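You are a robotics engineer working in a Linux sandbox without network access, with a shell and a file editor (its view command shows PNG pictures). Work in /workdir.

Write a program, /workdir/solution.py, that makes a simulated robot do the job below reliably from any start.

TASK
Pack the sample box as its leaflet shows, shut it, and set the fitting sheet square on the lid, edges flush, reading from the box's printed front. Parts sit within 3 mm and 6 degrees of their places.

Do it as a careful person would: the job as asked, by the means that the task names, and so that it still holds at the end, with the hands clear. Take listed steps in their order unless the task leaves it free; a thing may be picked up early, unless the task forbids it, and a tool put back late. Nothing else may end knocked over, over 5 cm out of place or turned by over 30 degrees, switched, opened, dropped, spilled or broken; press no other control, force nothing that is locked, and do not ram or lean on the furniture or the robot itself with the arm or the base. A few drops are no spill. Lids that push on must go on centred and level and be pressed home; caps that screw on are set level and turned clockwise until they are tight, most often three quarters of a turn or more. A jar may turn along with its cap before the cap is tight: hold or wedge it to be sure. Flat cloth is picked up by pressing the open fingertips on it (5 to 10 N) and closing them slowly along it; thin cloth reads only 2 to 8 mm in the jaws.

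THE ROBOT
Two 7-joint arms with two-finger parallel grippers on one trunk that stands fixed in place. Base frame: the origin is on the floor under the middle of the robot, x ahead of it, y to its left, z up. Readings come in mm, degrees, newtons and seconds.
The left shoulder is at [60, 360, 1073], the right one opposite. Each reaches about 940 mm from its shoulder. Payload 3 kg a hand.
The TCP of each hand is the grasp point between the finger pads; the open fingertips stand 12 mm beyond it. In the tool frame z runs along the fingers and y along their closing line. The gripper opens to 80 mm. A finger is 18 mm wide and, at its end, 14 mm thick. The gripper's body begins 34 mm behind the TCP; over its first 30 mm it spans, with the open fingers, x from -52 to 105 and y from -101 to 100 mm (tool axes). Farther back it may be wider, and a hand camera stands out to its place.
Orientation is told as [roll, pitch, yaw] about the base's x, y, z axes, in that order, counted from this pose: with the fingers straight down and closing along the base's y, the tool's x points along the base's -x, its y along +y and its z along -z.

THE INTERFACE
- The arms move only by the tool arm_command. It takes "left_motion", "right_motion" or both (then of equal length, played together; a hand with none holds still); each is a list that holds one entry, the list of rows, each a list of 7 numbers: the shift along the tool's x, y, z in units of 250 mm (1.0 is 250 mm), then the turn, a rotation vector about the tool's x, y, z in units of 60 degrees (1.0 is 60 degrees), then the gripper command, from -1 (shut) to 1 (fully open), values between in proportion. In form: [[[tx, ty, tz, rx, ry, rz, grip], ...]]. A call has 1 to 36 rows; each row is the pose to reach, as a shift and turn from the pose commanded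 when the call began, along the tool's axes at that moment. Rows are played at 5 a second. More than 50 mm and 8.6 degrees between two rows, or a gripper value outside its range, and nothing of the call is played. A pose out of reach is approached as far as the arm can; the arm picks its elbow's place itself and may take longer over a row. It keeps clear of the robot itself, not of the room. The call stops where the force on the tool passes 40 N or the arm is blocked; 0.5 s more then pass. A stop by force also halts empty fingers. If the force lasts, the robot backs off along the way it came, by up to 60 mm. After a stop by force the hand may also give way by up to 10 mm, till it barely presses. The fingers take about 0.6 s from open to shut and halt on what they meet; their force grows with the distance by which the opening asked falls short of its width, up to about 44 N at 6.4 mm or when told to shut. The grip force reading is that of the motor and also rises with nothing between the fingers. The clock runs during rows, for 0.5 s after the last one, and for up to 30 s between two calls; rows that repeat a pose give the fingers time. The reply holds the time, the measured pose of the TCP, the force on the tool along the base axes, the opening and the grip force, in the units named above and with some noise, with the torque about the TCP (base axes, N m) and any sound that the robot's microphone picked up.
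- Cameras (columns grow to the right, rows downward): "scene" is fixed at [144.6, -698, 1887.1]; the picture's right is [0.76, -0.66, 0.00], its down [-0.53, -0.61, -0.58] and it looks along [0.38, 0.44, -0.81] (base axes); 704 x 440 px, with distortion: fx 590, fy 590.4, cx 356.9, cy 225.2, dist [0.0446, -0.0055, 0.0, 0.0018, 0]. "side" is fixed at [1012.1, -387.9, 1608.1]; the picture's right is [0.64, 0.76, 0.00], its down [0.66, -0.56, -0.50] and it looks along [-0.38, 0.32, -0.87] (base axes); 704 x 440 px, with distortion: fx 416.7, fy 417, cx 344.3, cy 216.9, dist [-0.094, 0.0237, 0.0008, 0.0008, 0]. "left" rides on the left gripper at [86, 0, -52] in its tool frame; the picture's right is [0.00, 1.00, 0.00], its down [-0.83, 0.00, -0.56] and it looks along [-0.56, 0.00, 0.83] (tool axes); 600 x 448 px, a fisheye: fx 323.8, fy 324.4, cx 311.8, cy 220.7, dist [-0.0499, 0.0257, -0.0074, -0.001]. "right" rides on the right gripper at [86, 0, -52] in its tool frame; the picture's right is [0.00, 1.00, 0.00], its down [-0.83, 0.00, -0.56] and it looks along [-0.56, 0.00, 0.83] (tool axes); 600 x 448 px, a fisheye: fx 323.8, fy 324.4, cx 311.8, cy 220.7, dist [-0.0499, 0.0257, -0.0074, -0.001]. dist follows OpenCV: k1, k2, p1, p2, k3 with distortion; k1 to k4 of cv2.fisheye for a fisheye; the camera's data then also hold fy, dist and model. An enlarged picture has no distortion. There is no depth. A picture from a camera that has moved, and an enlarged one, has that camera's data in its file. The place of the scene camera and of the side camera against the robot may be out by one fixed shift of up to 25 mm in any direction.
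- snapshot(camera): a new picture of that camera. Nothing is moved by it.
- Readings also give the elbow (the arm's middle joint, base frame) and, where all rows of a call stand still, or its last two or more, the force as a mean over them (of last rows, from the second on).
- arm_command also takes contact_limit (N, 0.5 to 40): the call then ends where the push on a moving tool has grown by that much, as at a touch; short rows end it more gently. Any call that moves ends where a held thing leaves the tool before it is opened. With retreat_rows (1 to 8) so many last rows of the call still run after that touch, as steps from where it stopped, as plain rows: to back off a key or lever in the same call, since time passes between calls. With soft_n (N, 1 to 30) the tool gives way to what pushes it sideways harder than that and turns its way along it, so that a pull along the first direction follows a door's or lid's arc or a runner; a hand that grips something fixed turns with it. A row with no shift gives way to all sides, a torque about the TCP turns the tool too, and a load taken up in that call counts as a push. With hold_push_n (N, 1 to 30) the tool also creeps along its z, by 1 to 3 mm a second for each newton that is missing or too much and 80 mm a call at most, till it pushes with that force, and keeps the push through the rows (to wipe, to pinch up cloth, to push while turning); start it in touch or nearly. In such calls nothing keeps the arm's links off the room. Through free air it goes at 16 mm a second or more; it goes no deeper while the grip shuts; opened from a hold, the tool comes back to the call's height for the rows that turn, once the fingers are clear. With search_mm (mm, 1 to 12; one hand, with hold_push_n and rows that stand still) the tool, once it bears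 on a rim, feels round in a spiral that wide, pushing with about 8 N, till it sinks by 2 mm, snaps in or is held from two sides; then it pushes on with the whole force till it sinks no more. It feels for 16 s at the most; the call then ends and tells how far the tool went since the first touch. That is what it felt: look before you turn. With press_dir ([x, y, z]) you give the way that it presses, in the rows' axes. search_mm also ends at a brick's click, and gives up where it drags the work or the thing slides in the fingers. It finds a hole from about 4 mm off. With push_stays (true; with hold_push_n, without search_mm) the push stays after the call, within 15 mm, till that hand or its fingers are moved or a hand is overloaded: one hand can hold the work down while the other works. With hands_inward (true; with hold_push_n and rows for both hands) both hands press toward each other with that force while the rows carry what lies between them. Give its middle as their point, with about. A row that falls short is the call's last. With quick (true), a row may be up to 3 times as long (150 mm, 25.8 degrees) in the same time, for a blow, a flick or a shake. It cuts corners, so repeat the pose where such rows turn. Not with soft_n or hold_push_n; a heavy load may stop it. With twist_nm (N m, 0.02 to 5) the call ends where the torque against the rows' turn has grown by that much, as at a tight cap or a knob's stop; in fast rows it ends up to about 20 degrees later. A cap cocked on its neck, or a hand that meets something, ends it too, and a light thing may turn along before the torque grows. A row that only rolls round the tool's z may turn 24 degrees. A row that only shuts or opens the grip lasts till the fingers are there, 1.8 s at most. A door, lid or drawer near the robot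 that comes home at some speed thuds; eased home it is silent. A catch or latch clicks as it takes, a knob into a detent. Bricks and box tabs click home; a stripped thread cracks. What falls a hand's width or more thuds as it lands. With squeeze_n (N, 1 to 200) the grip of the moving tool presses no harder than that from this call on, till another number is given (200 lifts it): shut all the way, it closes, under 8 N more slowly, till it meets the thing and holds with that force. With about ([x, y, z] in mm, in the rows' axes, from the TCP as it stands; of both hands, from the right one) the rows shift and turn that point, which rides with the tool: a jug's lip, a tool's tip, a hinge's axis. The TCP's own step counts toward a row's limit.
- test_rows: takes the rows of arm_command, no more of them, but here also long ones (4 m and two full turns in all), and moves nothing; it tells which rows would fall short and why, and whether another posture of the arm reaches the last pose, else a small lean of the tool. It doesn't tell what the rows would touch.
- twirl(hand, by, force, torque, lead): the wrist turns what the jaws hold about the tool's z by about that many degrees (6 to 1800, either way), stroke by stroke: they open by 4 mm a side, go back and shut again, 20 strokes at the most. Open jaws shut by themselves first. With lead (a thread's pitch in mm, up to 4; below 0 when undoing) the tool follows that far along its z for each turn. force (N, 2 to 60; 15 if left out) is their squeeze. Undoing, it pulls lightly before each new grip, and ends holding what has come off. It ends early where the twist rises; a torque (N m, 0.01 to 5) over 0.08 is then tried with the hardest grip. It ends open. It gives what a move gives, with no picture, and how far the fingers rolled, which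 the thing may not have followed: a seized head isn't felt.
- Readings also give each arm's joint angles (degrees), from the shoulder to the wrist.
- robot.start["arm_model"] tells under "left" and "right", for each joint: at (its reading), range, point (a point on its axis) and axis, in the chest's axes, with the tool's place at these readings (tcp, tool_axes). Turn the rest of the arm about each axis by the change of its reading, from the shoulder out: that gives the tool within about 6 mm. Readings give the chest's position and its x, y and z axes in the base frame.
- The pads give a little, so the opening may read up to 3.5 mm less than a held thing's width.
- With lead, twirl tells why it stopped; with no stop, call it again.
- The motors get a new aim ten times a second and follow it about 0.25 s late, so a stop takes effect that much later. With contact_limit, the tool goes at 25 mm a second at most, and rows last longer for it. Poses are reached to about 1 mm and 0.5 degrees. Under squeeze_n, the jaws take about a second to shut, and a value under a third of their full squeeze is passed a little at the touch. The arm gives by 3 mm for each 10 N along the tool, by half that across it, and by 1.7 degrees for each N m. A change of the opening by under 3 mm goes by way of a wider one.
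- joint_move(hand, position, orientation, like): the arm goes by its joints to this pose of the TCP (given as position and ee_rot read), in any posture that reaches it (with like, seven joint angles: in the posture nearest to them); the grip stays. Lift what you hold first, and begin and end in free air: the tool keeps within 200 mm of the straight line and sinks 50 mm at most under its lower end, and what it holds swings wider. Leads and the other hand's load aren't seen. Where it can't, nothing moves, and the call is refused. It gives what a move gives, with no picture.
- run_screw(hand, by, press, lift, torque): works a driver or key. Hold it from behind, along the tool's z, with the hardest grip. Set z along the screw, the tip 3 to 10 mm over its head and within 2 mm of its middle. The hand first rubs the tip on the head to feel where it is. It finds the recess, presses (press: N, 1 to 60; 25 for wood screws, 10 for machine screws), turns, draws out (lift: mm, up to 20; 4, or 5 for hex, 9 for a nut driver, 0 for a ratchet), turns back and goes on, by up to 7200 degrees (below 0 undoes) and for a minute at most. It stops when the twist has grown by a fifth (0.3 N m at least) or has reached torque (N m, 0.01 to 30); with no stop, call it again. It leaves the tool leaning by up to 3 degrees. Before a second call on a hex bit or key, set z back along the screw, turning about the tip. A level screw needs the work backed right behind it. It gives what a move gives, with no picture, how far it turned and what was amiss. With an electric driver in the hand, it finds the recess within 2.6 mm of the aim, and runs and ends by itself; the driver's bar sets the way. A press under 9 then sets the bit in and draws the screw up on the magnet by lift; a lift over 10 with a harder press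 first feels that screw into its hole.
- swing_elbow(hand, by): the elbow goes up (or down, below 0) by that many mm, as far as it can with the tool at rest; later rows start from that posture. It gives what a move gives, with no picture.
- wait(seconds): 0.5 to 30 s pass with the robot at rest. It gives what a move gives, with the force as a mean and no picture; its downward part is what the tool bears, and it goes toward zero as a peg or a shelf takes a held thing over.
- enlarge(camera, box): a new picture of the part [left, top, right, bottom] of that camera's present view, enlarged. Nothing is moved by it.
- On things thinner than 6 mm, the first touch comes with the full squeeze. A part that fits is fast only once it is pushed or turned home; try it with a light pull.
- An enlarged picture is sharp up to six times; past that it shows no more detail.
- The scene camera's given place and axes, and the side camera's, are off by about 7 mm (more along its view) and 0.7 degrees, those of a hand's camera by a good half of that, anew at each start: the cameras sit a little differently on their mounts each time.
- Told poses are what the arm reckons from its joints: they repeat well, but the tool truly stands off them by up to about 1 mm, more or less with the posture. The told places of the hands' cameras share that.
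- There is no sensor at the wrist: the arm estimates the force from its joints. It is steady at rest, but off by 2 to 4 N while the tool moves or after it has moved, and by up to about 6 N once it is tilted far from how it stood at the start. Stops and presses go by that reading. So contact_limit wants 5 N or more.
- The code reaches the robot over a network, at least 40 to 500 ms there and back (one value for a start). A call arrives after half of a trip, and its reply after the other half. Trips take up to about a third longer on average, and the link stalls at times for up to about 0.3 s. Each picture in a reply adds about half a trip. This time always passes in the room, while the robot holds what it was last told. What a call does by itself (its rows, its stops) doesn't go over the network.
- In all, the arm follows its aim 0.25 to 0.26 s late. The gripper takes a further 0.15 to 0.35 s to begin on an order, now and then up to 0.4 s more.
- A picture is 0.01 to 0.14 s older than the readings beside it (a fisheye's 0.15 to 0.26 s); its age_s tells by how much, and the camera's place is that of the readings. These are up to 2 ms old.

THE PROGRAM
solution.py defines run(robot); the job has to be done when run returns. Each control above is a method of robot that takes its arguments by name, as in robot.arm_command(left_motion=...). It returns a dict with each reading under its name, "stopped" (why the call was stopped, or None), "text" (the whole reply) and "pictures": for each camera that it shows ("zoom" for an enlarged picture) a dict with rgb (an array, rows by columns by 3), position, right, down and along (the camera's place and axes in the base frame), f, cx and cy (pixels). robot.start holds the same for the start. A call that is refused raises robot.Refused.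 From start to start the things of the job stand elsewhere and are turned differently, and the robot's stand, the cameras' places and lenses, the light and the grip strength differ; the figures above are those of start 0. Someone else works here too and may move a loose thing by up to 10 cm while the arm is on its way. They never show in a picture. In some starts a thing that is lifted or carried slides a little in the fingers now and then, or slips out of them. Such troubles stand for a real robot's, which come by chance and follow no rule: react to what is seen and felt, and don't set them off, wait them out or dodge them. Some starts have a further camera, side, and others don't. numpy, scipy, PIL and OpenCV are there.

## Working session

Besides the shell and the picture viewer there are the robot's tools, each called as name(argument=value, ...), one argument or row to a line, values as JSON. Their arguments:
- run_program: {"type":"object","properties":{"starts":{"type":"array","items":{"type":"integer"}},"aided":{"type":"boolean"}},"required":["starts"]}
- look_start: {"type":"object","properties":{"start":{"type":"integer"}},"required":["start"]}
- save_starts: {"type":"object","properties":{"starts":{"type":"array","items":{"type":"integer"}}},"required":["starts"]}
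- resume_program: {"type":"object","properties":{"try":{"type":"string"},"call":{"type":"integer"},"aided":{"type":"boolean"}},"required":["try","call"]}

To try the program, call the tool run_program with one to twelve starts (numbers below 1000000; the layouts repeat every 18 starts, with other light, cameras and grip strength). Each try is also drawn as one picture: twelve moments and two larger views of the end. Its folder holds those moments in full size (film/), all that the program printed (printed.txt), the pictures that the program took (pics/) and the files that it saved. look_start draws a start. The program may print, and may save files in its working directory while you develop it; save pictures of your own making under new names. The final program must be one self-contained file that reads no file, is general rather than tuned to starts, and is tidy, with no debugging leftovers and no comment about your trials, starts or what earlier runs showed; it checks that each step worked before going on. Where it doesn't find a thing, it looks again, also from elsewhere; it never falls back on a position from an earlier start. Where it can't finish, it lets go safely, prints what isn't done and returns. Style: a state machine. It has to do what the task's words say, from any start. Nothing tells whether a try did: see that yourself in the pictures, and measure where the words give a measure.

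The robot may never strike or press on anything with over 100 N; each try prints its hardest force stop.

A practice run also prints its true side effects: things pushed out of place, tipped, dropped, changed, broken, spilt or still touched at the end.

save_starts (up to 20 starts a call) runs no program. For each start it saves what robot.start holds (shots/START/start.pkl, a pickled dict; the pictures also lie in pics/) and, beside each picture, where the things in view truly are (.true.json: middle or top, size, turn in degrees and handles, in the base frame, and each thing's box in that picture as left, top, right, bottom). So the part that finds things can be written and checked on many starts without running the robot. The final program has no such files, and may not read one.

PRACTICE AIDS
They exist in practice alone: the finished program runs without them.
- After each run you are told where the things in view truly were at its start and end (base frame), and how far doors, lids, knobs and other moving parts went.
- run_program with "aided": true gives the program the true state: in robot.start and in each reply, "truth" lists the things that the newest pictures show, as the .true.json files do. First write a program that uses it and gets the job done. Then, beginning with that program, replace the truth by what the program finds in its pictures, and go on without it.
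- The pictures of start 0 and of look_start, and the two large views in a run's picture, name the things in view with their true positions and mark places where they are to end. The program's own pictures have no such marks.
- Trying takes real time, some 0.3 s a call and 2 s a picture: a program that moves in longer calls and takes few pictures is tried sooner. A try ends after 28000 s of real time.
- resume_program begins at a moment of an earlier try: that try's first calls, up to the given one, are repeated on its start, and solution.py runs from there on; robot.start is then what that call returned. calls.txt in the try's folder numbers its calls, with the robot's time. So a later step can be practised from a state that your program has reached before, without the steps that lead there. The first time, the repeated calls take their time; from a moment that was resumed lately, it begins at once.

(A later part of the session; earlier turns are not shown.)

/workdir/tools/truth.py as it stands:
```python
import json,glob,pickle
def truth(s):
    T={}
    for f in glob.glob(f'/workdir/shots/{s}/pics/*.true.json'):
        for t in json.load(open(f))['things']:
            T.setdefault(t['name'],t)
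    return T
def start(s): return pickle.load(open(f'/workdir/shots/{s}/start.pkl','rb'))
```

```bash
cd /workdir && cat src/40_scene.py
```

```text
# ---------------------------------------------------------------- what is known of the scene

BOX_ZONE = ((350.0, 950.0), (-400.0, 400.0))
WORK_ZONE, SHEET_ZONE = ((-240.0, 420.0), (-500.0, 420.0)), ((-320.0, 440.0), (-340.0, 560.0))
MAP_ZONE, MAP_CELL, MAP_HEIGHTS = ((-260.0, 520.0), (-600.0, 560.0)), 6.0, np.arange(42.0, 330.0, 6.0)
MOUNTS = {"right": slice(0, 6), "left": slice(6, 12)}
CORNERS = np.array([[x, y, z] for x in (-1, 1) for y in (-1, 1) for z in (-1, 1)], float)


def level_step(pose, step):
    """The pose shifted along the base's axes and yawed."""
    return shift(*step[:3]) @ shift(*place_of(pose)) @ turn(z=step[3]) @ turn_of(pose)


class Ground:
    """A map of the bench and of the most that unknown things can rise above it.

    A place is free where some camera has looked through it at bare ground.
    """

    def __init__(self, box):
        self.frame = box
        self.points = plane(box, *MAP_ZONE, 0.0, MAP_CELL)
        self.heights = np.full(self.points.shape[:2], MAP_HEIGHTS[-1])
        self.bench = np.zeros(self.heights.shape, bool)
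        local = carry(inverse(box), self.points)
        self.heights[patch(local[..., 0] - 70, local[..., 1], 155, BOX_WIDTH / 2 + 15)] = 0
        self.distances = None

    def carve(self, view, low_things):
        bare = view.bare()
        for pose, half in low_things:
            corners = view.pixels(carry(pose, CORNERS * (half + 4)))
            cv2.fillConvexPoly(bare, cv2.convexHull(corners.astype(np.int32)), 1)
        for height in MAP_HEIGHTS:
            doubted = np.flatnonzero(self.heights > height)
            points = self.points.reshape(-1, 3)[doubted] + [0, 0, height]
            pixels = view.pixels(points)
            hit = view.framed(pixels)
            hit[hit] = bare[tuple(pixels[hit, ::-1].astype(int).T)] > 0
            hit[hit] = ~screened(view.eye, points[hit], view.blinds)
            self.heights.flat[doubted[hit]] = height if height > MAP_HEIGHTS[0] else 0
        self.bench |= view.sees(self.points) & (view.sample(view.pixels(self.points), view.shows("bench") * bare) > 0.5)
        self.distances = None

    def cells(self, points):
        local = (carry(inverse(self.frame), points) - [MAP_ZONE[0][0], MAP_ZONE[1][0], 0]) / MAP_CELL
        top = np.array([*self.heights.shape, MAP_HEIGHTS[-1] / MAP_CELL + 10]) - 1
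        return tuple(np.moveaxis(np.clip(np.rint(local), 0, top).astype(int), -1, 0))

    def distance(self, points):
        if self.distances is None:
            levels = np.arange(MAP_HEIGHTS[-1] / MAP_CELL + 10) * MAP_CELL
            heights = ndimage.grey_closing(ndimage.grey_opening(self.heights, 3), 9)
            self.distances = ndimage.distance_transform_edt(levels >= heights[..., None], MAP_CELL) - MAP_CELL / 2
        return self.distances[self.cells(points)]

    def on_bench(self, points):
        return self.bench[self.cells(points)[:2]].all()


class Scene:
    """The things of the job, as the hands' cameras have seen them.

    The box and the errors of both cameras' mounts are estimated together, from every picture
    that shows the box.
    """

    def __init__(self):
        self.state = np.zeros(16)
        self.cover = spread([3.5] * 3, [0.5] * 3, [3.5] * 3, [0.5] * 3, [6, 6, 0.5, 3])
        self.bench = {}
        self.ground = None
        self.lid = LID_OPEN
        self.loose, self.packed = {}, {}
        self.sheet = self.rest = None

    @property
    def box(self):
        return shift(*self.state[12:15]) @ turn(z=self.state[15])

    @property
    def sheet_place(self):
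        """Where the sheet's face belongs: on the lid, with its heading toward the hinge."""
        return self.box @ shift(z=LID_TOP + SHEET_THICKNESS) @ turn(z=-90)

    def part_cuboids(self, but=()):
        poses = {**self.loose, **{part: self.box @ pose for part, pose in self.packed.items()}}
        return [(pose, part.half) for part, pose in poses.items() if part not in but]

    def sheet_cuboids(self):
        """The sheet, and the rest that it lay on."""
        x, y = SHEET_LENGTH / 2, SHEET_WIDTH / 2
        sheet = [] if self.sheet is None else [cuboid(self.sheet, (-x, x), (-y, y), (-SHEET_THICKNESS, 0))]
        return sheet + ([] if self.rest is None else [(self.rest, np.array(REST_SIZE) / 2 + [4, 8, 0])])

    def screens(self, but=()):
        """What may hide a part from a camera."""
        return box_cuboids(self.box, 0.7) + lid_cuboids(self.box, self.lid) + self.part_cuboids(but) + self.sheet_cuboids()

    def map_ground(self, view):
        self.ground.carve(view, [cuboid(self.box, (-BOX_DEPTH / 2, BOX_DEPTH / 2), (-BOX_WIDTH / 2, BOX_WIDTH / 2), (0, BOX_HEIGHT))]
                          + self.part_cuboids() + self.sheet_cuboids())

    # The box and its lid

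    def take_in(self, view):
        """Places a new picture and balances its colours; tells whether it shows the box."""
        view.mount = view.mount @ nudge(self.state[MOUNTS[view.hand]])
        view.pose = view.tool @ view.mount
        view.balance(self.bench.get(view.hand, np.median(view.rgb, (0, 1))))
        there = self.ground is not None and (self.follow_box(view, 0.15) or self.follow_box(view, 4.0))
        if not there and not self.find_box(view):
            return False
        points = plane(self.box, (-100, 250), (-300, 170), 0.0, 8.0)
        points = points[view.sees(points, box_cuboids(self.box, -8) + self.screens())]
        if len(points) > 400:
            self.bench[view.hand] = np.median(view.sample(view.pixels(points)[None])[0], 0)
            view.balance(self.bench[view.hand])
        return True

    def follow_box(self, view, drift):
        """Lays the box's edges on the picture; the box may have crept by about this much."""
        def camera(step):
            return view.told @ nudge((self.state + step[:16])[MOUNTS[view.hand]]) @ nudge(step[16:])

        def relative(_, step):
            state = self.state + step[:16]
            return inverse(camera(step)) @ shift(*state[12:15]) @ turn(z=state[15])

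        def outline(eye):
            return box_outline(eye, [part for part in PARTS if part not in self.packed]) if self.lid else shut_box_outline(eye)

        cover = block_diag(self.cover + spread([0] * 12, drift, drift, 0, drift / 2), spread([0.4] * 3, [0.06] * 3))
        fit = align([view], outline, relative, cover, self.screens()[1:] if self.lid else self.sheet_cuboids())
        if fit.matched < 50 or fit.share < 0.7:
            return False
        view.pose = camera(fit.step)
        self.state, self.cover = self.state + fit.step[:16], fit.cover[:16, :16]
        view.mount = inverse(view.tool) @ view.told @ nudge(self.state[MOUNTS[view.hand]])
        return True

    def find_box(self, view):
        before = self.state, self.cover
        pattern, z = (box_pattern, FOAM_TOP) if self.lid else (plain_pattern("teal", BOX_DEPTH / 2, BOX_WIDTH / 2), LID_TOP)
        for score, pose in search([view], pattern, 160, shift(z=TABLE), BOX_ZONE, z, range(-60, 61, 4), cell=4.0):
            self.state = np.r_[self.state[:12], pose[:2, 3], TABLE, heading(pose)]
            self.cover = block_diag(self.cover[:12, :12], spread([6, 6, 0.5, 3]))
            if score > 0.3 and self.follow_box(view, 0.15):
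                self.ground = self.ground or Ground(self.box)
                return True
            self.state, self.cover = before
        return False

    def lid_angle(self, view):
        """The angle at which the lid's edges and its colour fit the picture best, or None."""
        best, found = 10.0, None
        face = plane(np.eye(4), (10, BOX_DEPTH - 5), (10 - BOX_WIDTH / 2, BOX_WIDTH / 2 - 5), 0.0, 8.0).reshape(-1, 3)
        for guess in np.arange(0.0, LID_OPEN + 1, 7.5):
            fit = align([view], lid_outline, lambda _, step: inverse(view.pose) @ self.box @ lid_frame(guess + step[0]), spread(3.0))
            points = carry(self.box @ lid_frame(guess + fit.step[0]), face)
            score = fit.score * view.share("teal", points) ** 2
            if score > best and fit.share > 0.5:
                best, found = score, guess + fit.step[0]
        return found

    # The parts

    def fit_part(self, part, pose, views, doubt=2.5):
        """The part's pose on the bench near this one, or None where the pictures do not bear it out."""
        screens = self.screens([part])
        fit = align(views, part.outline, lambda view, step: inverse(view.pose) @ level_step(pose, step),
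                    spread(doubt, doubt, 0.4, 0.01 if part.round else 60 * doubt / part.size[0] + 1), screens)
        pose = level_step(pose, fit.step)
        coloured = max(view.share(part.colour, carry(pose, part.painted()), screens) for view in views)
        return pose if fit.matched > 20 and fit.share > 0.55 and coloured > 0.4 else None

    def find_part(self, part, views):
        yaws = [0] if part.round else np.arange(0, 180, 300 / part.size[0] + 2)
        screens = box_cuboids(self.box) + lid_cuboids(self.box, self.lid)
        for score, top in search(views, part.pattern, part.half[0] + 16, self.box, WORK_ZONE, part.size[2], yaws, screens):
            pose = self.fit_part(part, top @ shift(z=-part.half[2]), views) if score > 0.25 else None
            if pose is not None:
                self.loose[part] = pose
                return True
        return False

    def review(self, view):
        """Checks on the loose parts that lie in plain view; one that has gone is looked for, or else forgotten."""
        for part, pose in list(self.loose.items()):
            top = carry(pose, part.painted())
            if np.linalg.norm(place_of(pose) - view.eye) < 330 and view.sees(top, self.screens([part])).mean() > 0.7:
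                self.loose[part] = self.fit_part(part, pose, [view])
                if self.loose[part] is None:
                    del self.loose[part]
                    self.find_part(part, [view])

    def fit_held(self, part, hold, view):
        """The part's pose in the tool, which may have slid along the pads, or None."""
        def relative(_, step):
            return inverse(view.mount) @ nudge(step) @ hold

        steady, slid = (align([view], part.outline, relative, cover, box_cuboids(self.box, 0.7))
                        for cover in (spread(1.0, 0.3, 0.3, 0.3, 0.6, 0.3), spread(4.0, 0.3, 2.5, 0.3, 5.0, 0.3)))
        fit = slid if slid.score > 1.1 * steady.score else steady
        return nudge(fit.step) @ hold if fit.matched > 20 and fit.share > 0.5 else None

    def fit_in_box(self, part, view):
        """The pose of a part that was let go in its pocket, or None, and whether it lies flat on the floor of it."""
        seat = self.box @ part.seat()
        yaw = 0.01 if part.round else 1.0

        def relative(_, step):
            return inverse(view.pose) @ seat @ nudge(step)

        flat, free = (align([view], part.outline, relative, cover, self.screens([part]))
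                      for cover in (spread(0.8, 0.8, 0.2, 0.2, 0.2, yaw), spread(2.5, 2.5, 4.0, 6.0, 6.0, 2 * yaw)))
        seated = flat.share > 0.5 and flat.score > 0.8 * free.score and np.abs(flat.step[:2]).max() < 2.2
        fit = flat if seated else free
        return seat @ nudge(fit.step) if fit.share > 0.5 else None, seated

    # The sheet

    def fit_sheet(self, pose, views, doubt):
        screens = lid_cuboids(self.box, self.lid) + box_cuboids(self.box, 0.7)
        fit = align(views, sheet_outline, lambda view, step: inverse(view.pose) @ level_step(pose, step),
                    spread(doubt, doubt, 0.4, doubt / 2), screens)
        return level_step(pose, fit.step) if fit.matched > 40 and fit.share > 0.7 else None

    def find_sheet(self, views, height):
        """Finds the sheet lying level at this height, with y toward its heading, which is its darkest margin."""
        screens = lid_cuboids(self.box, self.lid) + box_cuboids(self.box, 0.7)
        for score, pose in search(views, plain_pattern("white", SHEET_LENGTH / 2, SHEET_WIDTH / 2), 152, self.box,
                                  SHEET_ZONE, height, range(0, 180, 4), screens, cell=4.0):
            pose = self.fit_sheet(pose, views, 4.0) if score > 0.25 else None
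            if pose is not None:
                margin = plane(np.eye(4), (-95, 95), (48, 68), 0.0, 1.0).reshape(-1, 3)
                self.sheet = max((pose, pose @ turn(z=180)), key=lambda way: max(
                    view.ink(carry(way, margin), screens) for view in views))
                return True
        return False
```

```bash
cd /workdir && cat src/50_plan.py
```

```text
# ---------------------------------------------------------------- planning

CRUISE = TABLE + 260.0
STAND_OFF = 55.0
WIDEST_GRASP = 66.0
RELEASE_PLAY = 4.5


def skin(cuboids, spacing, radius=0.0):
    """Spheres, as rows of x, y, z and radius, on the faces of the cuboids."""
    found = []
    for pose, half in cuboids:
        grid = np.stack(np.meshgrid(*(np.linspace(-1, 1, int(2 * size / spacing) + 2) for size in half)), -1).reshape(-1, 3)
        found.append(carry(pose, grid[np.abs(grid).max(1) == 1] * half))
    points = np.concatenate(found)
    return np.c_[points, np.full(len(points), radius)]


@lru_cache(maxsize=None)
def hand_spheres(opening):
    tool = np.eye(4)
    camera = [cuboid(tool, (64, 107), (-15, 15), (-75, -32)), cuboid(tool, (22, 64), (-6, 6), (-95, -60))]
    flange = [[0, 0, -back, 52] for back in (120, 160, 200, 235)] + [[0, aside, -115, 34] for aside in (-80, 80)]
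    return np.concatenate([skin(finger_cuboids(tool, opening), 7), skin(palm_cuboids(tool) + camera, 14, 1.5), flange])


def arm_spheres(arm, tool, opening, load=()):
    """Spheres that stand for the hand, what it holds, the wrist and the forearm, which rises to the elbow."""
    hand = np.concatenate([hand_spheres(round(opening * 2) / 2)] + [skin([solid], 10) for solid in load])
    wrist = arm.wrist(tool)
    inward = unit(arm.shoulder - wrist)
    across = unit(np.cross(tool[:3, 2], inward))
    rising = unit(inward + [0, 0, 0.5])
    links = [wrist + aside * across + up * rising for aside in (-60, 0, 60) for up in (0, 80, 160)]
    return np.concatenate([np.c_[carry(tool, hand[:, :3]), hand[:, 3]], np.c_[links, np.full(len(links), 62.0)]])


class Room:
    """What an arm must keep clear of."""

    def __init__(self, cuboids, ground=None):
        self.ground = ground
        self.back = np.array([inverse(pose) for pose, _ in cuboids])
        self.halves = np.array([half for _, half in cuboids])

    def distances(self, points):
        local = points @ self.back[:, :3, :3].transpose(0, 2, 1) + self.back[:, None, :3, 3]
        beyond = np.abs(local) - self.halves[:, None]
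        distances = (np.linalg.norm(np.maximum(beyond, 0), axis=-1) + np.minimum(beyond.max(-1), 0)).min(0)
        return np.minimum(distances, self.ground.distance(points) - 3) if self.ground else distances

    def clearance(self, spheres):
        return (np.minimum(self.distances(spheres[:, :3]), spheres[:, 2] - TABLE) - spheres[:, 3]).min()


@dataclass
class Grasp:
    """A way to hold a part: the tool's pose, the part's pose in the tool, and the way out from there."""
    tool: np.ndarray
    hold: np.ndarray
    span: float
    jaws: float
    out: np.ndarray

    @property
    def stand_off(self):
        return shift(*STAND_OFF * self.out) @ self.tool


class Planner:
    """Chooses grasps, places and routes that keep an arm clear of the scene."""

    def __init__(self, scene, arm):
        self.scene, self.arm = scene, arm

    def room(self, but=(), lid=None):
        scene = self.scene
        return Room(box_cuboids(scene.box) + lid_cuboids(scene.box, scene.lid if lid is None else lid)
                    + scene.part_cuboids(but) + scene.sheet_cuboids(), scene.ground)

    def clearance(self, room, tool, opening, load=()):
        return room.clearance(arm_spheres(self.arm, tool, opening, load))

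    def way_out(self, room, tool, jaws, hold, part, margin):
        """A direction in which the hand can come and leave, with and without the part, or None."""
        if self.clearance(room, tool, jaws) < margin:
            return None
        load = [(hold, part.half - margin - 1)]
        for out in (np.array([0.0, 0.0, 1.0]), -tool[:3, 2]):
            poses = [shift(*back * out) @ tool for back in (8, 18, 30, 42, STAND_OFF)]
            if self.arm.reaches(poses[-1]) and all(self.clearance(room, pose, jaws, load) > margin for pose in poses):
                return out
        return None

    def grasp_options(self, part, pose, leaning):
        """Grasps in reach, the most natural first, as (tool, hold, span, whether it may go straight into the box)."""
        options = []
        leans = product(range(-48, 49, 12), (0, 8, -8, 16, -16), (0, 20, -20, 35, -35) if part.shape == "rail" else (0,))
        for yaw, (pitch, roll, along) in product(range(0, 360, 15 if part.round else 90), leans if leaning else [(0, 0, 0)]):
            span = part.size[1 if part.round or yaw % 180 == 0 else 0]
            if span > WIDEST_GRASP or part.round and roll:
                continue
            plain = abs(pitch) <= 12 and not roll and not along
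            point = along, 0, part.half[2] + (TIP - part.depth if plain else -1.0)
            tool = levelled(pose) @ tool_pose(point, yaw, pitch, roll)
            if self.arm.reaches(tool):
                hold = inverse(tool_pose(point, 0 if part.round else yaw, pitch))
                plain = plain and (part.round or (yaw % 180 == 90) == (part.shape == "pack"))
                cost = abs(pitch) + 3 * abs(roll) + abs(along) + abs(self.arm.wind(tool) - 20) / 15 + 40 * (not plain)
                options.append((cost, len(options), tool, hold, span, plain))
        return [option[2:] for option in sorted(options)]

    def grasps(self, part, pose, room, only_easy=False):
        """The grasps that are clear; roomy ones come before tight ones."""
        options = self.grasp_options(part, pose, not only_easy)
        rounds = list(product((True, False), ((8.0, 5.0), (4.5, 2.0))))
        for plain, (play, margin) in rounds[:1] if only_easy else rounds:
            for tool, hold, span, kind in options:
                aslant = part.size[2] * abs(tool[2, 1])
                jaws = min(span + 2 * play + aslant, FULL_OPENING)
                out = self.way_out(room, tool, jaws, hold, part, margin) if kind == plain else None
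                if out is not None:
                    yield Grasp(tool, hold, span, jaws, out)

    def can_grasp(self, part, but=(), lid=None):
        return next(self.grasps(part, self.scene.loose[part], self.room([part, *but], lid)), None) is not None

    def packing(self, part, hold, span):
        """Where in the box's frame to let the part go: as deep in its pocket and as level as the hand can get it."""
        scene, depth = self.scene, FOAM_TOP - POCKET_FLOOR
        room = Room(box_cuboids(scene.box) + lid_cuboids(scene.box, LID_OPEN) + scene.part_cuboids([part]))
        options = []
        for yaw, lean, sink in product(range(0, 360, 90 if part.round else 180),
                                       (0, 3, 5, 7, 9) if part.shape == "rail" else (0,), (8, 7, 6, 5, 4, 3)):
            pivot = shift(*part.pocket, FOAM_TOP - sink / 2)
            aim = pivot @ turn(y=-lean) @ inverse(pivot) @ part.seat(depth - sink) @ turn(z=yaw)
            tool = scene.box @ aim @ inverse(hold)
            if self.arm.reaches(tool) and tool[2, 2] < -cos(20):
                aside = np.linalg.norm((tool @ self.arm.mount)[:2, 3] - scene.box[:2, 3])
                options.append((lean - 1.5 * sink + aside / 20, len(options), aim, tool))
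        for _, _, aim, tool in sorted(options):
            if all(self.clearance(room, shift(z=up) @ tool, span + RELEASE_PLAY) > 1.2 for up in (0, 10, 20)):
                return aim
        return None

    def parking(self, part, hold, span):
        """A way to set the part down on a free spot from which it can go straight into the box, or None."""
        scene = self.scene
        room, later = self.room([part]), self.room([part], LID_OPEN)
        here = place_of(self.arm.pose)
        spots = []
        for point, yaw in product(plane(scene.box, (-150, 240), (-360, 40), part.half[2], 15.0).reshape(-1, 3), range(0, 360, 30)):
            pose = shift(*point) @ turn(z=yaw)
            if self.arm.stretch(pose @ FINGERS_DOWN) < LONGEST_REACH - 25:
                spots.append((np.linalg.norm(point - here), len(spots), pose))
        outline = skin([(np.eye(4), part.half * [1, 1, 0])], 10)
        for free in (38.0, 26.0, 16.0):
            for _, _, pose in sorted(spots):
                points = carry(pose, outline[:, :3])
                tool = pose @ inverse(hold)
                if not scene.ground.on_bench(points) or later.distances(points).min() < free or not self.arm.reaches(tool):
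                    continue
                out = self.way_out(room, tool, span + 12, hold, part, 4.0)
                if out is not None and next(self.grasps(part, pose, later, True), None) and self.arm.can_follow([tool]):
                    return Grasp(tool, hold, span, span + 12, out)
        return None

    def route(self, goal, opening, load=()):
        """Stops that lead to the goal: up, across at the lowest height that is clear, and down."""
        start, room = self.arm.pose, self.room()
        margin = min(12.0, *(self.clearance(room, pose, opening, load) - 1 for pose in (start, goal)))
        lowest = max(start[2, 3], goal[2, 3])
        for height in [None, *np.arange(lowest, max(lowest, CRUISE) + 20, 20)]:
            stops = [goal] if height is None else [shift(z=height - pose[2, 3]) @ pose for pose in (start, goal)] + [goal]
            if all(self.clearance(room, pose, opening, load) > margin for pose in self.arm.way(stops, 15.0, 8.0)):
                break
        return stops
```

```bash
cd /workdir && cat src/60_job.py
```

```text
# ---------------------------------------------------------------- the job

# Views: the camera's x, y and height, the tool's yaw, and the slant of the line of sight.
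FIRST_VIEWS = ((430, -130, 450, 0, 22), (470, 60, 470, 0, 25), (470, -300, 470, 0, 25))
PART_VIEWS = ((-70, -280, 330, 10, 10), (50, -330, 330, 90, 20), (180, -250, 350, 160, 0), (110, -80, 340, 195, 8))
SLANTED_BOX_VIEW, BOX_VIEW = (0, 20, 330, -45, 22), (-60, -20, 350, 0, 15)
BEHIND_VIEWS = ((190, -190, 340, 110, 25), (210, -50, 360, 150, 0))
LEFT_VIEWS = ((-80, 10, 330, 10, 12), (-90, 230, 330, 0, 12), (20, 300, 330, -90, 18), (130, 170, 340, -175, 5))

CAGE_RADIUS, CAGE_PITCH, CAGE_ROLL = 120.0, 84.0, 35.0

# Scooping: the sheet's tilt, the fingers' slope and their opening, from under the edge to the grip.
SCOOP = ((2, 40, 80), (6, 33, 70), (10, 26, 56), (14, 20, 40), (18, 19, 20), (20, 20, 8), (20, 20, 0))
UNSCOOP = ((17, 17, 8), (13, 20, 40), (10, 26, 66), (8.5, 36, 80))
SCOOP_SLOPE, SCOOP_INSET, PAD_BACK = 42.0, 8.0, 8.0
SHEET_RUN_ON = 6.0


def cage_pose(box, angle, inset):
    """The left tool with the lid's side edge between its fingers, this far in."""
    point = carry(box @ lid_frame(angle), (CAGE_RADIUS, BOX_WIDTH / 2 - inset, -LID_THICKNESS / 2))
    roll = np.clip(angle - 90, -CAGE_ROLL, CAGE_ROLL)
    return shift(*point) @ turn_of(box) @ turn(y=roll) @ tool_pose((0, 0, 0), 90, CAGE_PITCH)


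def cage_opening(angle):
    """Wide enough that the lid slides between the pads and is never pinched."""
    return 10.0 + 0.8 * max(abs(angle - 90) - CAGE_ROLL, 0)


def scoop_pose(sheet, pivot, sheet_tilt, slope, opening):
    """The tool with its lower pad under the end of a sheet that tilts about a line at this x."""
    arm = pivot + SHEET_LENGTH / 2 - SCOOP_INSET
    touch = shift(pivot - arm * cos(sheet_tilt), 0, arm * sin(sheet_tilt) - SHEET_THICKNESS)
    return sheet @ touch @ turn(y=slope - 90) @ tool_pose((0, 0, 0), -90) @ shift(0, opening / 2, PAD_BACK)


class Job:
    """The state machine. Each state is a method that returns the next one."""

    def __init__(self, robot):
        self.robot = robot
        self.scene = Scene()
        self.right, self.left = (Arm(robot, name) for name in HANDS)
        self.planners = {arm: Planner(self.scene, arm) for arm in (self.right, self.left)}
        self.planner = self.planners[self.right]
        self.attempts = Counter()
        self.part = self.hold = self.span = None
        self.sheet_hold = None
        self.sheet_set = False

    def run(self):
        state = self.survey
        try:
            while state:
                state = state()
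        except (Trouble, self.robot.Refused) as trouble:
            print("Stopped:", trouble)
            self.let_go()
        for arm in (self.right, self.left):
            self.park(arm)
        self.report()

    def attempt(self, what, limit):
        self.attempts[what] += 1
        if self.attempts[what] > limit:
            raise Trouble(f"could not {what}")

    def report(self):
        left_over = [f"pack the {part.name}" for part in PARTS if part not in self.scene.packed]
        left_over += ["shut the lid"] * bool(self.scene.lid) + ["set the sheet on the lid"] * (not self.sheet_set)
        print("Not done: " + ", ".join(left_over) if left_over else "Done.")

    # Moving about and looking

    def fly(self, arm, goal, jaws=FULL_OPENING):
        """Rises above everything and goes to a pose that is as high."""
        rise = CRUISE - arm.pose[2, 3]
        if rise > 30:
            arm.move(shift(z=rise) @ arm.pose)
        return arm.move(goal, jaws=jaws)

    def park(self, arm):
        goal = arm.viewpoint(np.array([330, 400 * arm.side, TABLE + 420]), 0, tilt(arm.mount))
        if gap(arm.pose, goal)[0] > 10:
            self.fly(arm, goal, arm.jaws)

    def travel(self, arm, goal, jaws=None, load=()):
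        opening = arm.opening if jaws is None else max(jaws, arm.opening)
        return arm.move(*self.planners[arm].route(goal, opening, load), jaws=jaws, step=25.0 if load else 40.0)

    def look(self, arm):
        """Takes a picture and brings the scene up to date with it."""
        view = arm.picture()
        if arm is self.right and self.hold is not None:
            view.blinds.append((arm.pose @ self.hold, self.part.half + 2))
        view.shows_box = self.scene.take_in(view)
        if self.scene.ground:
            self.scene.review(view)
        return view

    def look_from(self, arm, spot, frame=None):
        frame = self.scene.box if frame is None else frame
        self.fly(arm, arm.viewpoint(carry(frame, spot[:3]), heading(frame) + spot[3], spot[4]))
        return self.look(arm)

    def find_box(self):
        for spot in FIRST_VIEWS:
            view = self.look_from(self.right, spot, shift(z=TABLE))
            if view.shows_box:
                return view
        raise Trouble("the box is not to be seen")

    def take_stock(self, views):
        """Looks for every part that is unaccounted for, and maps the ground."""
        for part in self.missing():
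            self.scene.find_part(part, views)
        for view in views:
            self.scene.map_ground(view)

    def missing(self):
        return [part for part in PARTS if part not in self.scene.packed and part not in self.scene.loose]

    def measure_lid(self, arm):
        for spot in (BOX_VIEW, SLANTED_BOX_VIEW):
            angle = self.scene.lid_angle(self.look_from(arm, spot))
            if angle is not None:
                self.scene.lid = 0.0 if angle < 2.5 else LID_OPEN if angle > LID_OPEN - 3 else angle
                return self.scene.lid
        raise Trouble("the lid is not to be seen")

    def find_sheet(self, views):
        """Looks for the sheet on its rest, on the shut lid and on the bench."""
        heights = [REST_SIZE[2]] + [LID_TOP] * (not self.scene.lid) + [0.0]
        self.scene.sheet = None
        if not any(self.scene.find_sheet(views, height + SHEET_THICKNESS) for height in heights):
            return False
        if self.sheet_lies_at(REST_SIZE[2]):
            self.scene.rest = self.scene.sheet @ shift(z=-SHEET_THICKNESS - REST_SIZE[2] / 2)
        return True

    def sheet_lies_at(self, height):
        return abs(self.scene.sheet[2, 3] - TABLE - height) < 6

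    # States: taking stock

    def survey(self):
        self.park(self.left)
        views = [self.find_box()] + [self.look_from(self.right, spot) for spot in (SLANTED_BOX_VIEW, *PART_VIEWS)]
        self.park(self.right)
        left_views = [self.look_from(self.left, spot) for spot in LEFT_VIEWS]
        self.park(self.left)
        self.find_sheet(left_views)
        self.take_stock(views + left_views)
        return self.choose

    def choose(self):
        """Decides which part to take up next, and whether the lid has to make way for it."""
        scene, planner = self.scene, self.planner
        waiting = [part for part in PARTS if part not in scene.packed]
        if not waiting:
            return self.shut_lid
        if scene.lid < LID_OPEN:
            self.part = next((part for part in waiting if part in scene.loose
                              and not planner.can_grasp(part, lid=LID_OPEN) and planner.can_grasp(part)), None)
            return self.pick if self.part else self.open_lid
        self.part = waiting[0]
        if self.part not in scene.loose:
            return self.search
        if planner.can_grasp(self.part):
            return self.pick
        if planner.can_grasp(self.part, lid=LID_RAISED):
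            return self.raise_lid
        for other in waiting[1:]:
            if other in scene.loose and planner.can_grasp(self.part, [other]) and planner.can_grasp(other):
                self.part = other
                return self.pick
        del scene.loose[self.part]
        return self.search

    def search(self):
        """Looks over the bench again; a part that is nowhere on it lies under the lid."""
        self.attempt(f"find the {self.part.name} where a hand can take it", 5)
        views = []
        for spot in (*PART_VIEWS, BOX_VIEW):
            views.append(self.look_from(self.right, spot))
            if self.scene.find_part(self.part, views[-1:]):
                break
        self.take_stock(views)
        return self.choose if self.part in self.scene.loose else self.raise_lid

    # States: the lid

    def swing_lid(self, to):
        """Takes the lid's edge loosely between the left fingers, leads it to this angle and leaves it."""
        arm, box, start = self.left, self.scene.box, self.scene.lid
        self.park(self.right)
        outside = cage_pose(box, start, -40)
        self.travel(arm, outside, 50.0)
        if arm.move(cage_pose(box, start, 0), step=15.0, contact_limit=8):
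            angles = np.linspace(start, to, int(abs(to - start) / 4) + 2)
            arm.grip(cage_opening(start))
            arm.play([cage_pose(box, angle, 0) for angle in angles], [cage_opening(angle) for angle in angles])
            if to > LID_AJAR:
                arm.grip(40.0)
        arm.move(shift(*40 * box[:3, 1]) @ arm.pose, step=10.0)
        self.scene.lid = 0.0 if to <= LID_AJAR else to
        arm.move(shift(z=90) @ arm.pose, jaws=50.0)

    def raise_lid(self):
        """Stands the lid up, short of where it would fall shut, to get at what lies under it."""
        self.attempt("get at what lies under the lid", 4)
        self.look_from(self.left, BOX_VIEW)
        self.swing_lid(LID_RAISED)
        self.park(self.left)
        if self.measure_lid(self.right) == LID_OPEN:
            return self.raise_lid
        if not self.scene.lid:
            raise Trouble("the lid fell shut")
        self.take_stock([self.look_from(self.right, spot) for spot in BEHIND_VIEWS])
        return self.choose

    def open_lid(self):
        self.attempt("open the lid again", 6)
        self.measure_lid(self.right)
        self.swing_lid(LID_OPEN - 2)
        self.park(self.left)
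        self.scene.lid = LID_OPEN
        return self.choose if self.measure_lid(self.right) == LID_OPEN else self.open_lid

    def shut_lid(self):
        self.attempt("shut the lid", 3)
        self.park(self.right)
        self.look_from(self.left, BOX_VIEW)
        self.swing_lid(LID_AJAR)
        return self.shut_lid if self.measure_lid(self.left) else self.locate_sheet

    # States: the parts

    def pick(self):
        arm, part, scene = self.right, self.part, self.scene
        self.attempt(f"pick up the {part.name}", 10)
        for _ in range(3):
            planned = scene.loose[part]
            grasp = next((grasp for grasp in self.planner.grasps(part, planned, self.planner.room([part]))
                          if arm.can_follow([grasp.stand_off, grasp.tool])), None)
            if grasp is None or not self.travel(arm, grasp.stand_off, grasp.jaws):
                break
            view = self.look(arm)
            if part not in scene.loose:
                break
            moved = scene.loose[part] @ inverse(planned)
            tool = arm.pose @ inverse(view.true_tool) @ moved @ grasp.tool
            if gap(tool, grasp.tool)[0] < 3 and self.planner.clearance(self.planner.room([part]), tool, grasp.jaws) > 1:
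                return self.close_on(grasp, tool)
        return self.choose

    def close_on(self, grasp, tool):
        arm, part = self.right, self.part
        away = shift(*STAND_OFF * grasp.out) @ tool
        arm.move(shift(*25 * grasp.out) @ tool, step=15.0)
        if arm.move(tool, step=5.0, contact_limit=9):
            arm.settle(tool)
            arm.grip(0.0, squeeze_n=part.squeeze)
            if abs(arm.opening - grasp.span + 1) < 3.5:
                del self.scene.loose[part]
                self.hold, self.span = grasp.hold, grasp.span
                arm.move(shift(*-20 * grasp.out) @ away, step=8.0)
                return self.carry
            arm.grip(grasp.jaws)
        arm.move(away, step=15.0)
        self.look(arm)
        return self.choose

    def load(self):
        return [(self.hold, self.part.half)]

    def check_hold(self):
        """Looks at the part in the fingers; returns the picture, or None if the part has gone."""
        if self.right.opening < self.span - 5:
            return None
        view = self.look(self.right)
        view.blinds.pop()
        hold = self.scene.fit_held(self.part, self.hold, view)
        if hold is None:
            return None
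        self.hold = hold
        return view

    def carry(self):
        """Decides whether the part goes into the box now or is set down first."""
        if not self.check_hold():
            return self.dropped
        due = next(part for part in PARTS if part not in self.scene.packed)
        ready = self.part is due and self.scene.lid == LID_OPEN
        return self.pack if ready and self.planner.packing(self.part, self.hold, self.span) is not None else self.set_aside

    def set_aside(self):
        arm, part = self.right, self.part
        self.attempt(f"set the {part.name} down", 8)
        spot = self.planner.parking(part, self.hold, self.span)
        if spot is None:
            raise Trouble(f"there is no room to set the {part.name} down")
        before = self.hold
        self.travel(arm, shift(*-20 * spot.out) @ spot.stand_off, load=self.load())
        if not self.check_hold():
            return self.dropped
        if gap(before, self.hold)[1] > 3 or self.planner.way_out(self.planner.room(), spot.tool, spot.jaws, before, part, 2.0) is None:
            return self.set_aside
        arm.move(shift(z=-0.5) @ spot.tool @ before @ inverse(self.hold), step=5.0, contact_limit=7)
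        self.release(spot.jaws, spot.out)
        self.scene.loose[part] = spot.tool @ before
        self.look(arm)
        return self.choose

    def release(self, jaws, out):
        arm = self.right
        arm.grip(jaws)
        self.hold = None
        arm.move(shift(*15 * out) @ arm.pose, step=5.0)
        arm.move(shift(*(STAND_OFF - 15) * out) @ arm.pose, step=20.0)

    def pack(self):
        """Lowers the part into its pocket, steering by pictures that show both."""
        arm, part, scene = self.right, self.part, self.scene
        self.attempt(f"get the {part.name} into its pocket", 8)
        view = None
        for height in (BOX_HEIGHT + 14, FOAM_TOP + 7, None):
            aim = self.planner.packing(part, self.hold, self.span)
            if aim is None:
                return self.withdraw
            rise = 0.0 if height is None else height + part.half[2] - aim[2, 3]
            goal = scene.box @ shift(z=rise) @ aim @ inverse(self.hold)
            if view is None:
                arrived = self.travel(arm, goal, load=self.load())
            else:
                arrived = self.lower(arm.pose @ inverse(view.true_tool) @ goal)
            view = self.check_hold()
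            if view is None:
                return self.dropped
            if not arrived or not view.shows_box:
                return self.withdraw
        off = inverse(aim) @ inverse(scene.box) @ view.true_tool @ self.hold
        if np.abs(off[:2, 3]).max() > 1.5 or off[2, 3] > 2:
            return self.withdraw
        self.release(self.span + RELEASE_PLAY, np.array([0.0, 0.0, 1.0]))
        return self.check_pocket

    def lower(self, goal):
        """Gets in line above the goal, then comes down on it by touch."""
        arm = self.right
        above = shift(z=max(arm.pose[2, 3] - goal[2, 3], 0)) @ goal
        if not arm.move(above, step=10.0, swing=3.0):
            return False
        arm.settle(above, 0.2, 0.1)
        return arm.move(goal, step=4.0, contact_limit=7)

    def withdraw(self):
        """Lifts the part out of the box for another go."""
        arm = self.right
        bottom = (arm.pose @ self.hold)[2, 3] - self.part.half[2]
        arm.move(shift(z=max(TABLE + BOX_HEIGHT + 30 - bottom, 20)) @ arm.pose, step=10.0)
        return self.carry

    def check_pocket(self):
        arm, part, scene = self.right, self.part, self.scene
        scene.packed[part] = part.seat()
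        pose, seated = scene.fit_in_box(part, self.look(arm))
        if not seated:
            pose, seated = scene.fit_in_box(part, self.look_from(arm, BOX_VIEW))
        if seated:
            scene.packed[part] = inverse(scene.box) @ pose
            print(f"Packed the {part.name}.")
            return self.choose
        del scene.packed[part]
        if pose is not None:
            scene.loose[part] = pose
        return self.choose

    def dropped(self):
        print(f"The {self.part.name} slipped out of the fingers.")
        self.hold = None
        self.right.move(shift(z=60) @ self.right.pose, step=20.0)
        return self.search

    # States: the sheet

    def locate_sheet(self):
        self.attempt("find the sheet", 6)
        views = []
        for spot in LEFT_VIEWS:
            views.append(self.look_from(self.left, spot))
            if len(views) > 1 and self.find_sheet(views):
                return self.square_sheet if self.sheet_lies_at(LID_TOP) else self.scoop_sheet
        return self.locate_sheet

    def scoop_sheet(self):
        """Gets the lower finger under the end of the sheet that overhangs its rest, and lifts it into the grip."""
        arm, scene = self.left, self.scene
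        self.attempt("pick up the sheet", 4)
        if not self.sheet_lies_at(REST_SIZE[2]):
            raise Trouble("the sheet lies flat on the bench")
        end = turn(z=0 if scene.sheet[0, 0] > 0 else 180)

        def pose(*stage):
            return scoop_pose(scene.sheet @ end, REST_SIZE[0] / 2, *stage)

        def before(back):
            return shift(*(scene.sheet @ end)[:3, :3] @ [-back, 0, -2.5]) @ pose(0, SCOOP_SLOPE, FULL_OPENING)

        self.fly(arm, shift(z=150) @ before(35))
        arm.read(self.robot.swing_elbow(hand=arm.name, by=-200))
        if not (arm.move(shift(z=30) @ before(35), step=20.0) and arm.move(before(35), step=5.0, contact_limit=9)):
            return self.locate_sheet
        sheet = scene.fit_sheet(scene.sheet, [self.look(arm)], 2.0)
        if sheet is None:
            return self.locate_sheet
        scene.sheet = sheet
        arm.settle(before(30))
        arm.move(before(0), step=6.0, contact_limit=9)
        for stage in SCOOP:
            arm.move(pose(*stage), jaws=stage[2], step=5.0, swing=3.0)
        arm.grip(0.0, squeeze_n=200)
        self.sheet_hold = end
        scene.sheet = None
        return self.lay_sheet

    def lay_sheet(self):
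        """Brings the sheet round over the lid, rests its far end there and lowers the near one."""
        arm, scene = self.left, self.scene
        place = scene.sheet_place @ self.sheet_hold @ shift(-SHEET_RUN_ON)

        def pose(*stage):
            return scoop_pose(place, SHEET_LENGTH / 2, *stage)

        landing = pose(UNSCOOP[0][0], UNSCOOP[0][1], 0)
        lifted = shift(z=70) @ arm.pose
        steep = [shift(*at[:2, 3], TABLE + 285) @ turn_of(at) @ turn(x=40) for at in (lifted, landing)]
        steep = [shift(*50 * at[:3, 2] * [1, 1, 0]) @ at for at in steep]
        arrived = arm.move(lifted, step=15.0) and arm.move(*steep, shift(z=40) @ landing, step=25.0, swing=5.0)
        if arrived and arm.move(shift(z=1) @ landing, step=8.0):
            for stage in UNSCOOP:
                arm.move(pose(*stage), jaws=stage[2], step=5.0, swing=3.0)
            arm.move(shift(*-36 * place[:3, 0]) @ arm.pose, step=3.0)
        self.sheet_hold = None
        arm.move(shift(z=100) @ arm.pose, step=25.0)
        return self.locate_sheet

    def square_sheet(self):
        """Slides the sheet with the fingertips until its edges are flush with the lid's."""
        arm, scene = self.left, self.scene
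        self.attempt("square the sheet", 8)
        view = self.look_from(arm, (-70, 0, 270, 0, 16))
        scene.sheet = scene.fit_sheet(scene.sheet, [view], 4.0)
        if scene.sheet is None:
            return self.locate_sheet
        distance, angle = gap(scene.sheet, scene.sheet_place)
        off = np.linalg.norm((scene.sheet - scene.sheet_place)[:2, 3])
        if off < 0.8 and angle < 0.4:
            self.sheet_set = True
            return None
        press = shift(*(scene.sheet[:2, 3] + scene.box[:2, 3]) / 2, scene.sheet_place[2, 3] + TIP) @ turn_of(scene.box) @ FINGERS_DOWN
        correction = levelled(scene.sheet_place) @ inverse(shift(z=scene.sheet_place[2, 3] - scene.sheet[2, 3]) @ scene.sheet)
        arm.move(shift(z=8) @ press, jaws=FULL_OPENING)
        arm.move(shift(z=-2) @ press, step=1.5, contact_limit=5)
        arm.play([arm.pose] * 3, hold_push_n=6)
        arm.move(correction @ arm.pose, step=2.0, swing=1.0, hold_push_n=6)
        arm.move(shift(z=20) @ arm.pose, step=5.0)
        scene.sheet = scene.sheet_place
        return self.square_sheet

    def let_go(self):
        """Puts down whatever a hand still holds."""
        if self.hold is not None:
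            arm = self.right
            arm.move(shift(z=TABLE - (arm.pose @ self.hold)[2, 3]) @ arm.pose, step=5.0, contact_limit=7)
            self.release(self.span + 8, np.array([0.0, 0.0, 1.0]))


def run(robot):
    Job(robot).run()
```

```bash
cd /workdir && cat exp/dbg.py mk.sh ds.py truth.py; cat /tmp/t7.py /tmp/t8.py
```

```text
import json, time, traceback
_T={}; _N=[0]; _J=[None]
_TN={'rail':'sample rail','small block':'small show block','medium block':'medium show block','large block':'large show block','white pot':'white cap pot','orange pack':'orange seal pack','yellow pot':'yellow grease pot'}
np.set_printoptions(precision=2,suppress=True,linewidth=200)
def _f(p): return 'None' if p is None else f'{place_of(p)} {rotvec(p)}'
class _R:
    def __init__(s,r): s.r=r; s.start=r.start; s.Refused=r.Refused; s.n=0; s.t=0
    def __getattr__(s,k):
        def call(**a):
            try: z=getattr(s.r,k)(**a)
            except s.r.Refused as e: print('  REFUSED',k,e); raise
            s.n+=1; s.t=z.get('time_s',s.t); s.last=z
            for t in z.get('truth') or []: _T[t['name']]=t
            if z.get('stopped'): print(f'  #{s.n} STOP',z['stopped'][:200])
            if z.get('heard'): print(f'  #{s.n} heard',z['heard'])
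            if k=='test_rows' and 'fall short' in z['text']: print(f'  #{s.n} test:',z['text'][:160].replace('\n',' '))
            if k=='arm_command': s.cmd=z
            return z
        return call
def _wrap(cls,name,after):
    f=getattr(cls,name)
    def g(*a,**k):
        r=f(*a,**k); after(r,*a,**k); return r
    setattr(cls,name,g)
def _pic(v,arm):
    j=_J[0]; z=j.robot.last; p=z['pictures'][arm.name]; n=f'v{j.robot.n:03d}'; v.name=n
    cv2.imwrite(n+'.png',p['rgb'][:,:,::-1]); d={k:(x.tolist() if hasattr(x,'tolist') else x) for k,x in p.items() if k!='rgb'}
    sc=j.scene; d.update(tool=arm.pose.tolist(),width=arm.opening,hand=arm.name,truth=z.get('truth'),state=sc.state.tolist(),cover=sc.cover.tolist(),lid=sc.lid,
        part=j.part and j.part.name,hold=None if j.hold is None else j.hold.tolist(),packed={p.name:q.tolist() for p,q in sc.packed.items()},loose={p.name:q.tolist() for p,q in sc.loose.items()},
        sheet=None if sc.sheet is None else sc.sheet.tolist(),rest=None if sc.rest is None else sc.rest.tolist(),bench={k:x.tolist() for k,x in sc.bench.items()})
    json.dump(d,open(n+'.json','w'))
_wrap(Arm,'picture',_pic)
def _play(r,arm,poses,*a,**k):
    if not r: print(f'  #{_J[0].robot.n} short',arm.name,np.array(gap(arm.pose,poses[-1])),'joints',_J[0].robot.cmd[arm.name+'_joint angles'],'F',_J[0].robot.cmd[arm.name+'_contact_force'],'w',arm.opening)
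_wrap(Arm,'play',_play)
_wrap(Scene,'take_in',lambda r,s,v: None if r else print('  ',v.name,'no box'))
def _held(r,s,part,hold,v):
    o='' if r is None or not v.shows_box else 'in box '+_f(inverse(s.box@part.seat())@v.true_tool@r)
    print('  ',v.name,'held w',v.opening,'d',_f(None if r is None else r@inverse(hold)),o)
_wrap(Scene,'fit_held',_held)
_wrap(Scene,'fit_in_box',lambda r,s,p,v: print('  ',v.name,'pocket',r[1],_f(None if r[0] is None else inverse(s.box@p.seat())@r[0])))
_wrap(Scene,'lid_angle',lambda r,s,v: print('  ',v.name,'lid',r and round(r,1),_T.get('sample box lid',{}).get('now','')))
_wrap(Scene,'find_part',lambda r,s,p,vs: print('   find',p.name,r and carry(inverse(s.box),place_of(s.loose[p])).round(),vs[-1].name))
_wrap(Scene,'fit_sheet',lambda r,s,p,vs,*a: print('  ',vs[-1].name,'sheet',_f(None if r is None else inverse(s.sheet_place)@r)))
_wrap(Planner,'parking',lambda r,s,p,h,w: print('   parking',r and _f(inverse(s.scene.box)@r.tool@h)))
def _state(name):
    f=getattr(Job,name)
    def g(j,*a):
        print(f'#{j.robot.n} t={j.robot.t:.0f} {name}',j.part.name if j.part and name in('pick','search','set_aside','pack') else '',
              *([round(yaw_and_lean(a[1])[0]),yaw_and_lean(a[1])[1].round(),'jaws',a[0].jaws,'out',a[0].out] if name=='close_on' else []))
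        return f(j,*a)
    setattr(Job,name,g)
for _n in 'survey search raise_lid open_lid shut_lid pick close_on set_aside pack withdraw dropped locate_sheet scoop_sheet lay_sheet square_sheet'.split(): _state(_n)
def run(robot):
    j=_J[0]=Job(_R(robot))
    try: j.run()
    except Exception: traceback.print_exc(); print(traceback.format_exc()[-600:])
    print('calls',j.robot.n,'time',j.robot.t,'cpu',round(time.process_time()))
cd /workdir
python3 - "$@" <<'P'
import sys,glob
parts=[open(f).read().strip('\n') for f in sorted(glob.glob('src/*.py'))]
open('build.py','w').write('\n\n\n'.join(parts)+'\n')
parts+=[open(f'exp/{n}.py').read().strip('\n') for n in sys.argv[1:]]
open('solution.py','w').write('\n\n\n'.join(parts)+'\n')
P
python3 -m py_compile solution.py
import sys; sys.path.insert(0,'/workdir/tools')
from ds import *
import pickle
class RB: pass
for d in SETS:
    s=int(d.split('start')[1]); rb=RB(); rb.start=pickle.load(open(f'/workdir/shots/{s}/start.pkl','rb'))
    j=Job(rb); sc=j.scene; Tt=T(d); views=[]; t0=time.time()
    for n in ['R0','R1','R3','R4','R5','R6','L0','L1','L2','L3']:
        v=loadview(f'{d}/{n}'); sc.take_in(v); views.append(v)
    ok=j.find_sheet(views[6:]); t=Tt['fitting sheet']
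    j.take_stock(views); t1=time.time()
    print(s,'sheet',ok and (place_of(sc.sheet)-t['centre']).round(1),ok and round(heading(sc.sheet)-t['yaw'],1),'lid',[round(sc.lid_angle(views[i]) or -1,1) for i in(0,1,6)],'missing',[p.name for p in j.missing()],f'{t1-t0:.1f}s')
    log=''
    for p in PARTS:
        if p not in sc.loose: sc.loose[p]=truepose(Tt[TN[p]],p)
    for p in PARTS:
        t0=time.time(); g=next(j.planner.grasps(p,sc.loose[p],j.planner.room([p])),None); tag=''
        if g is None: g=next(j.planner.grasps(p,sc.loose[p],j.planner.room([p],LID_RAISED)),None); tag='LID '
        if g is None: log+=f' | {p.name} NONE'
        else:
            y,l=yaw_and_lean(g.tool); aim=j.planner.packing(p,g.hold,g.span)
            log+=f' | {tag}{p.name[:3]} {l[:2].round().astype(int)} p{(g.jaws-g.span)/2:.0f} '+('stage' if aim is None else f'z{aim[2,3]-p.half[2]:.0f} l{tilt(aim):.0f} y{yaw_and_lean(aim@inverse(g.hold))[0]%360:.0f}')
        del sc.loose[p]; sc.packed[p]=p.seat()
    print('  ',log)
import sys; sys.path.insert(0,'/workdir/tools')
from ds import *
import pickle
class RB: pass
def setup(d):
    s=int(d.split('start')[1]); rb=RB(); rb.start=pickle.load(open(f'/workdir/shots/{s}/start.pkl','rb'))
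    j=Job(rb); sc=j.scene; Tt=T(d); views=[]
    for n in ['R0','R1','R3','R4','R5','R6','L0','L1','L2','L3']:
        v=loadview(f'{d}/{n}'); sc.take_in(v); views.append(v)
    j.find_sheet(views[6:]); j.take_stock(views)
    for p in PARTS:
        if p not in sc.loose: sc.loose[p]=truepose(Tt[TN[p]],p)
    return j,views,Tt
if __name__=='__main__':
  ims=[]
  for d in SETS:
    j,views,Tt=setup(d); sc=j.scene; g=sc.ground
    g.distance(np.zeros(3)); H=(g.distances<0).sum(2)*6
    im=cv2.applyColorMap(np.uint8(np.clip(H,0,255)),cv2.COLORMAP_JET); im[(H==0)&g.bench]=(120,150,170); im=cv2.resize(im,None,fx=3,fy=3,interpolation=0)
    for n,t in Tt.items():
        if 'size' in t:
            c=carry(inverse(g.frame)@shift(*t['centre'])@turn(z=t['yaw']),np.array([[1,1,0],[1,-1,0],[-1,-1,0],[-1,1,0]])*t['size']/2)
            cv2.polylines(im,[np.int32((c[:,1::-1]-[MAP_ZONE[1][0],MAP_ZONE[0][0]])/2+1)],True,(255,255,255))
    ims.append(im[::-1,::-1])
  cv2.imwrite('/tmp/a.png',np.vstack([np.hstack(ims[k:k+3]) for k in(0,3,6)]))cat: ds.py: No such file or directory
cat: truth.py: No such file or directory
```

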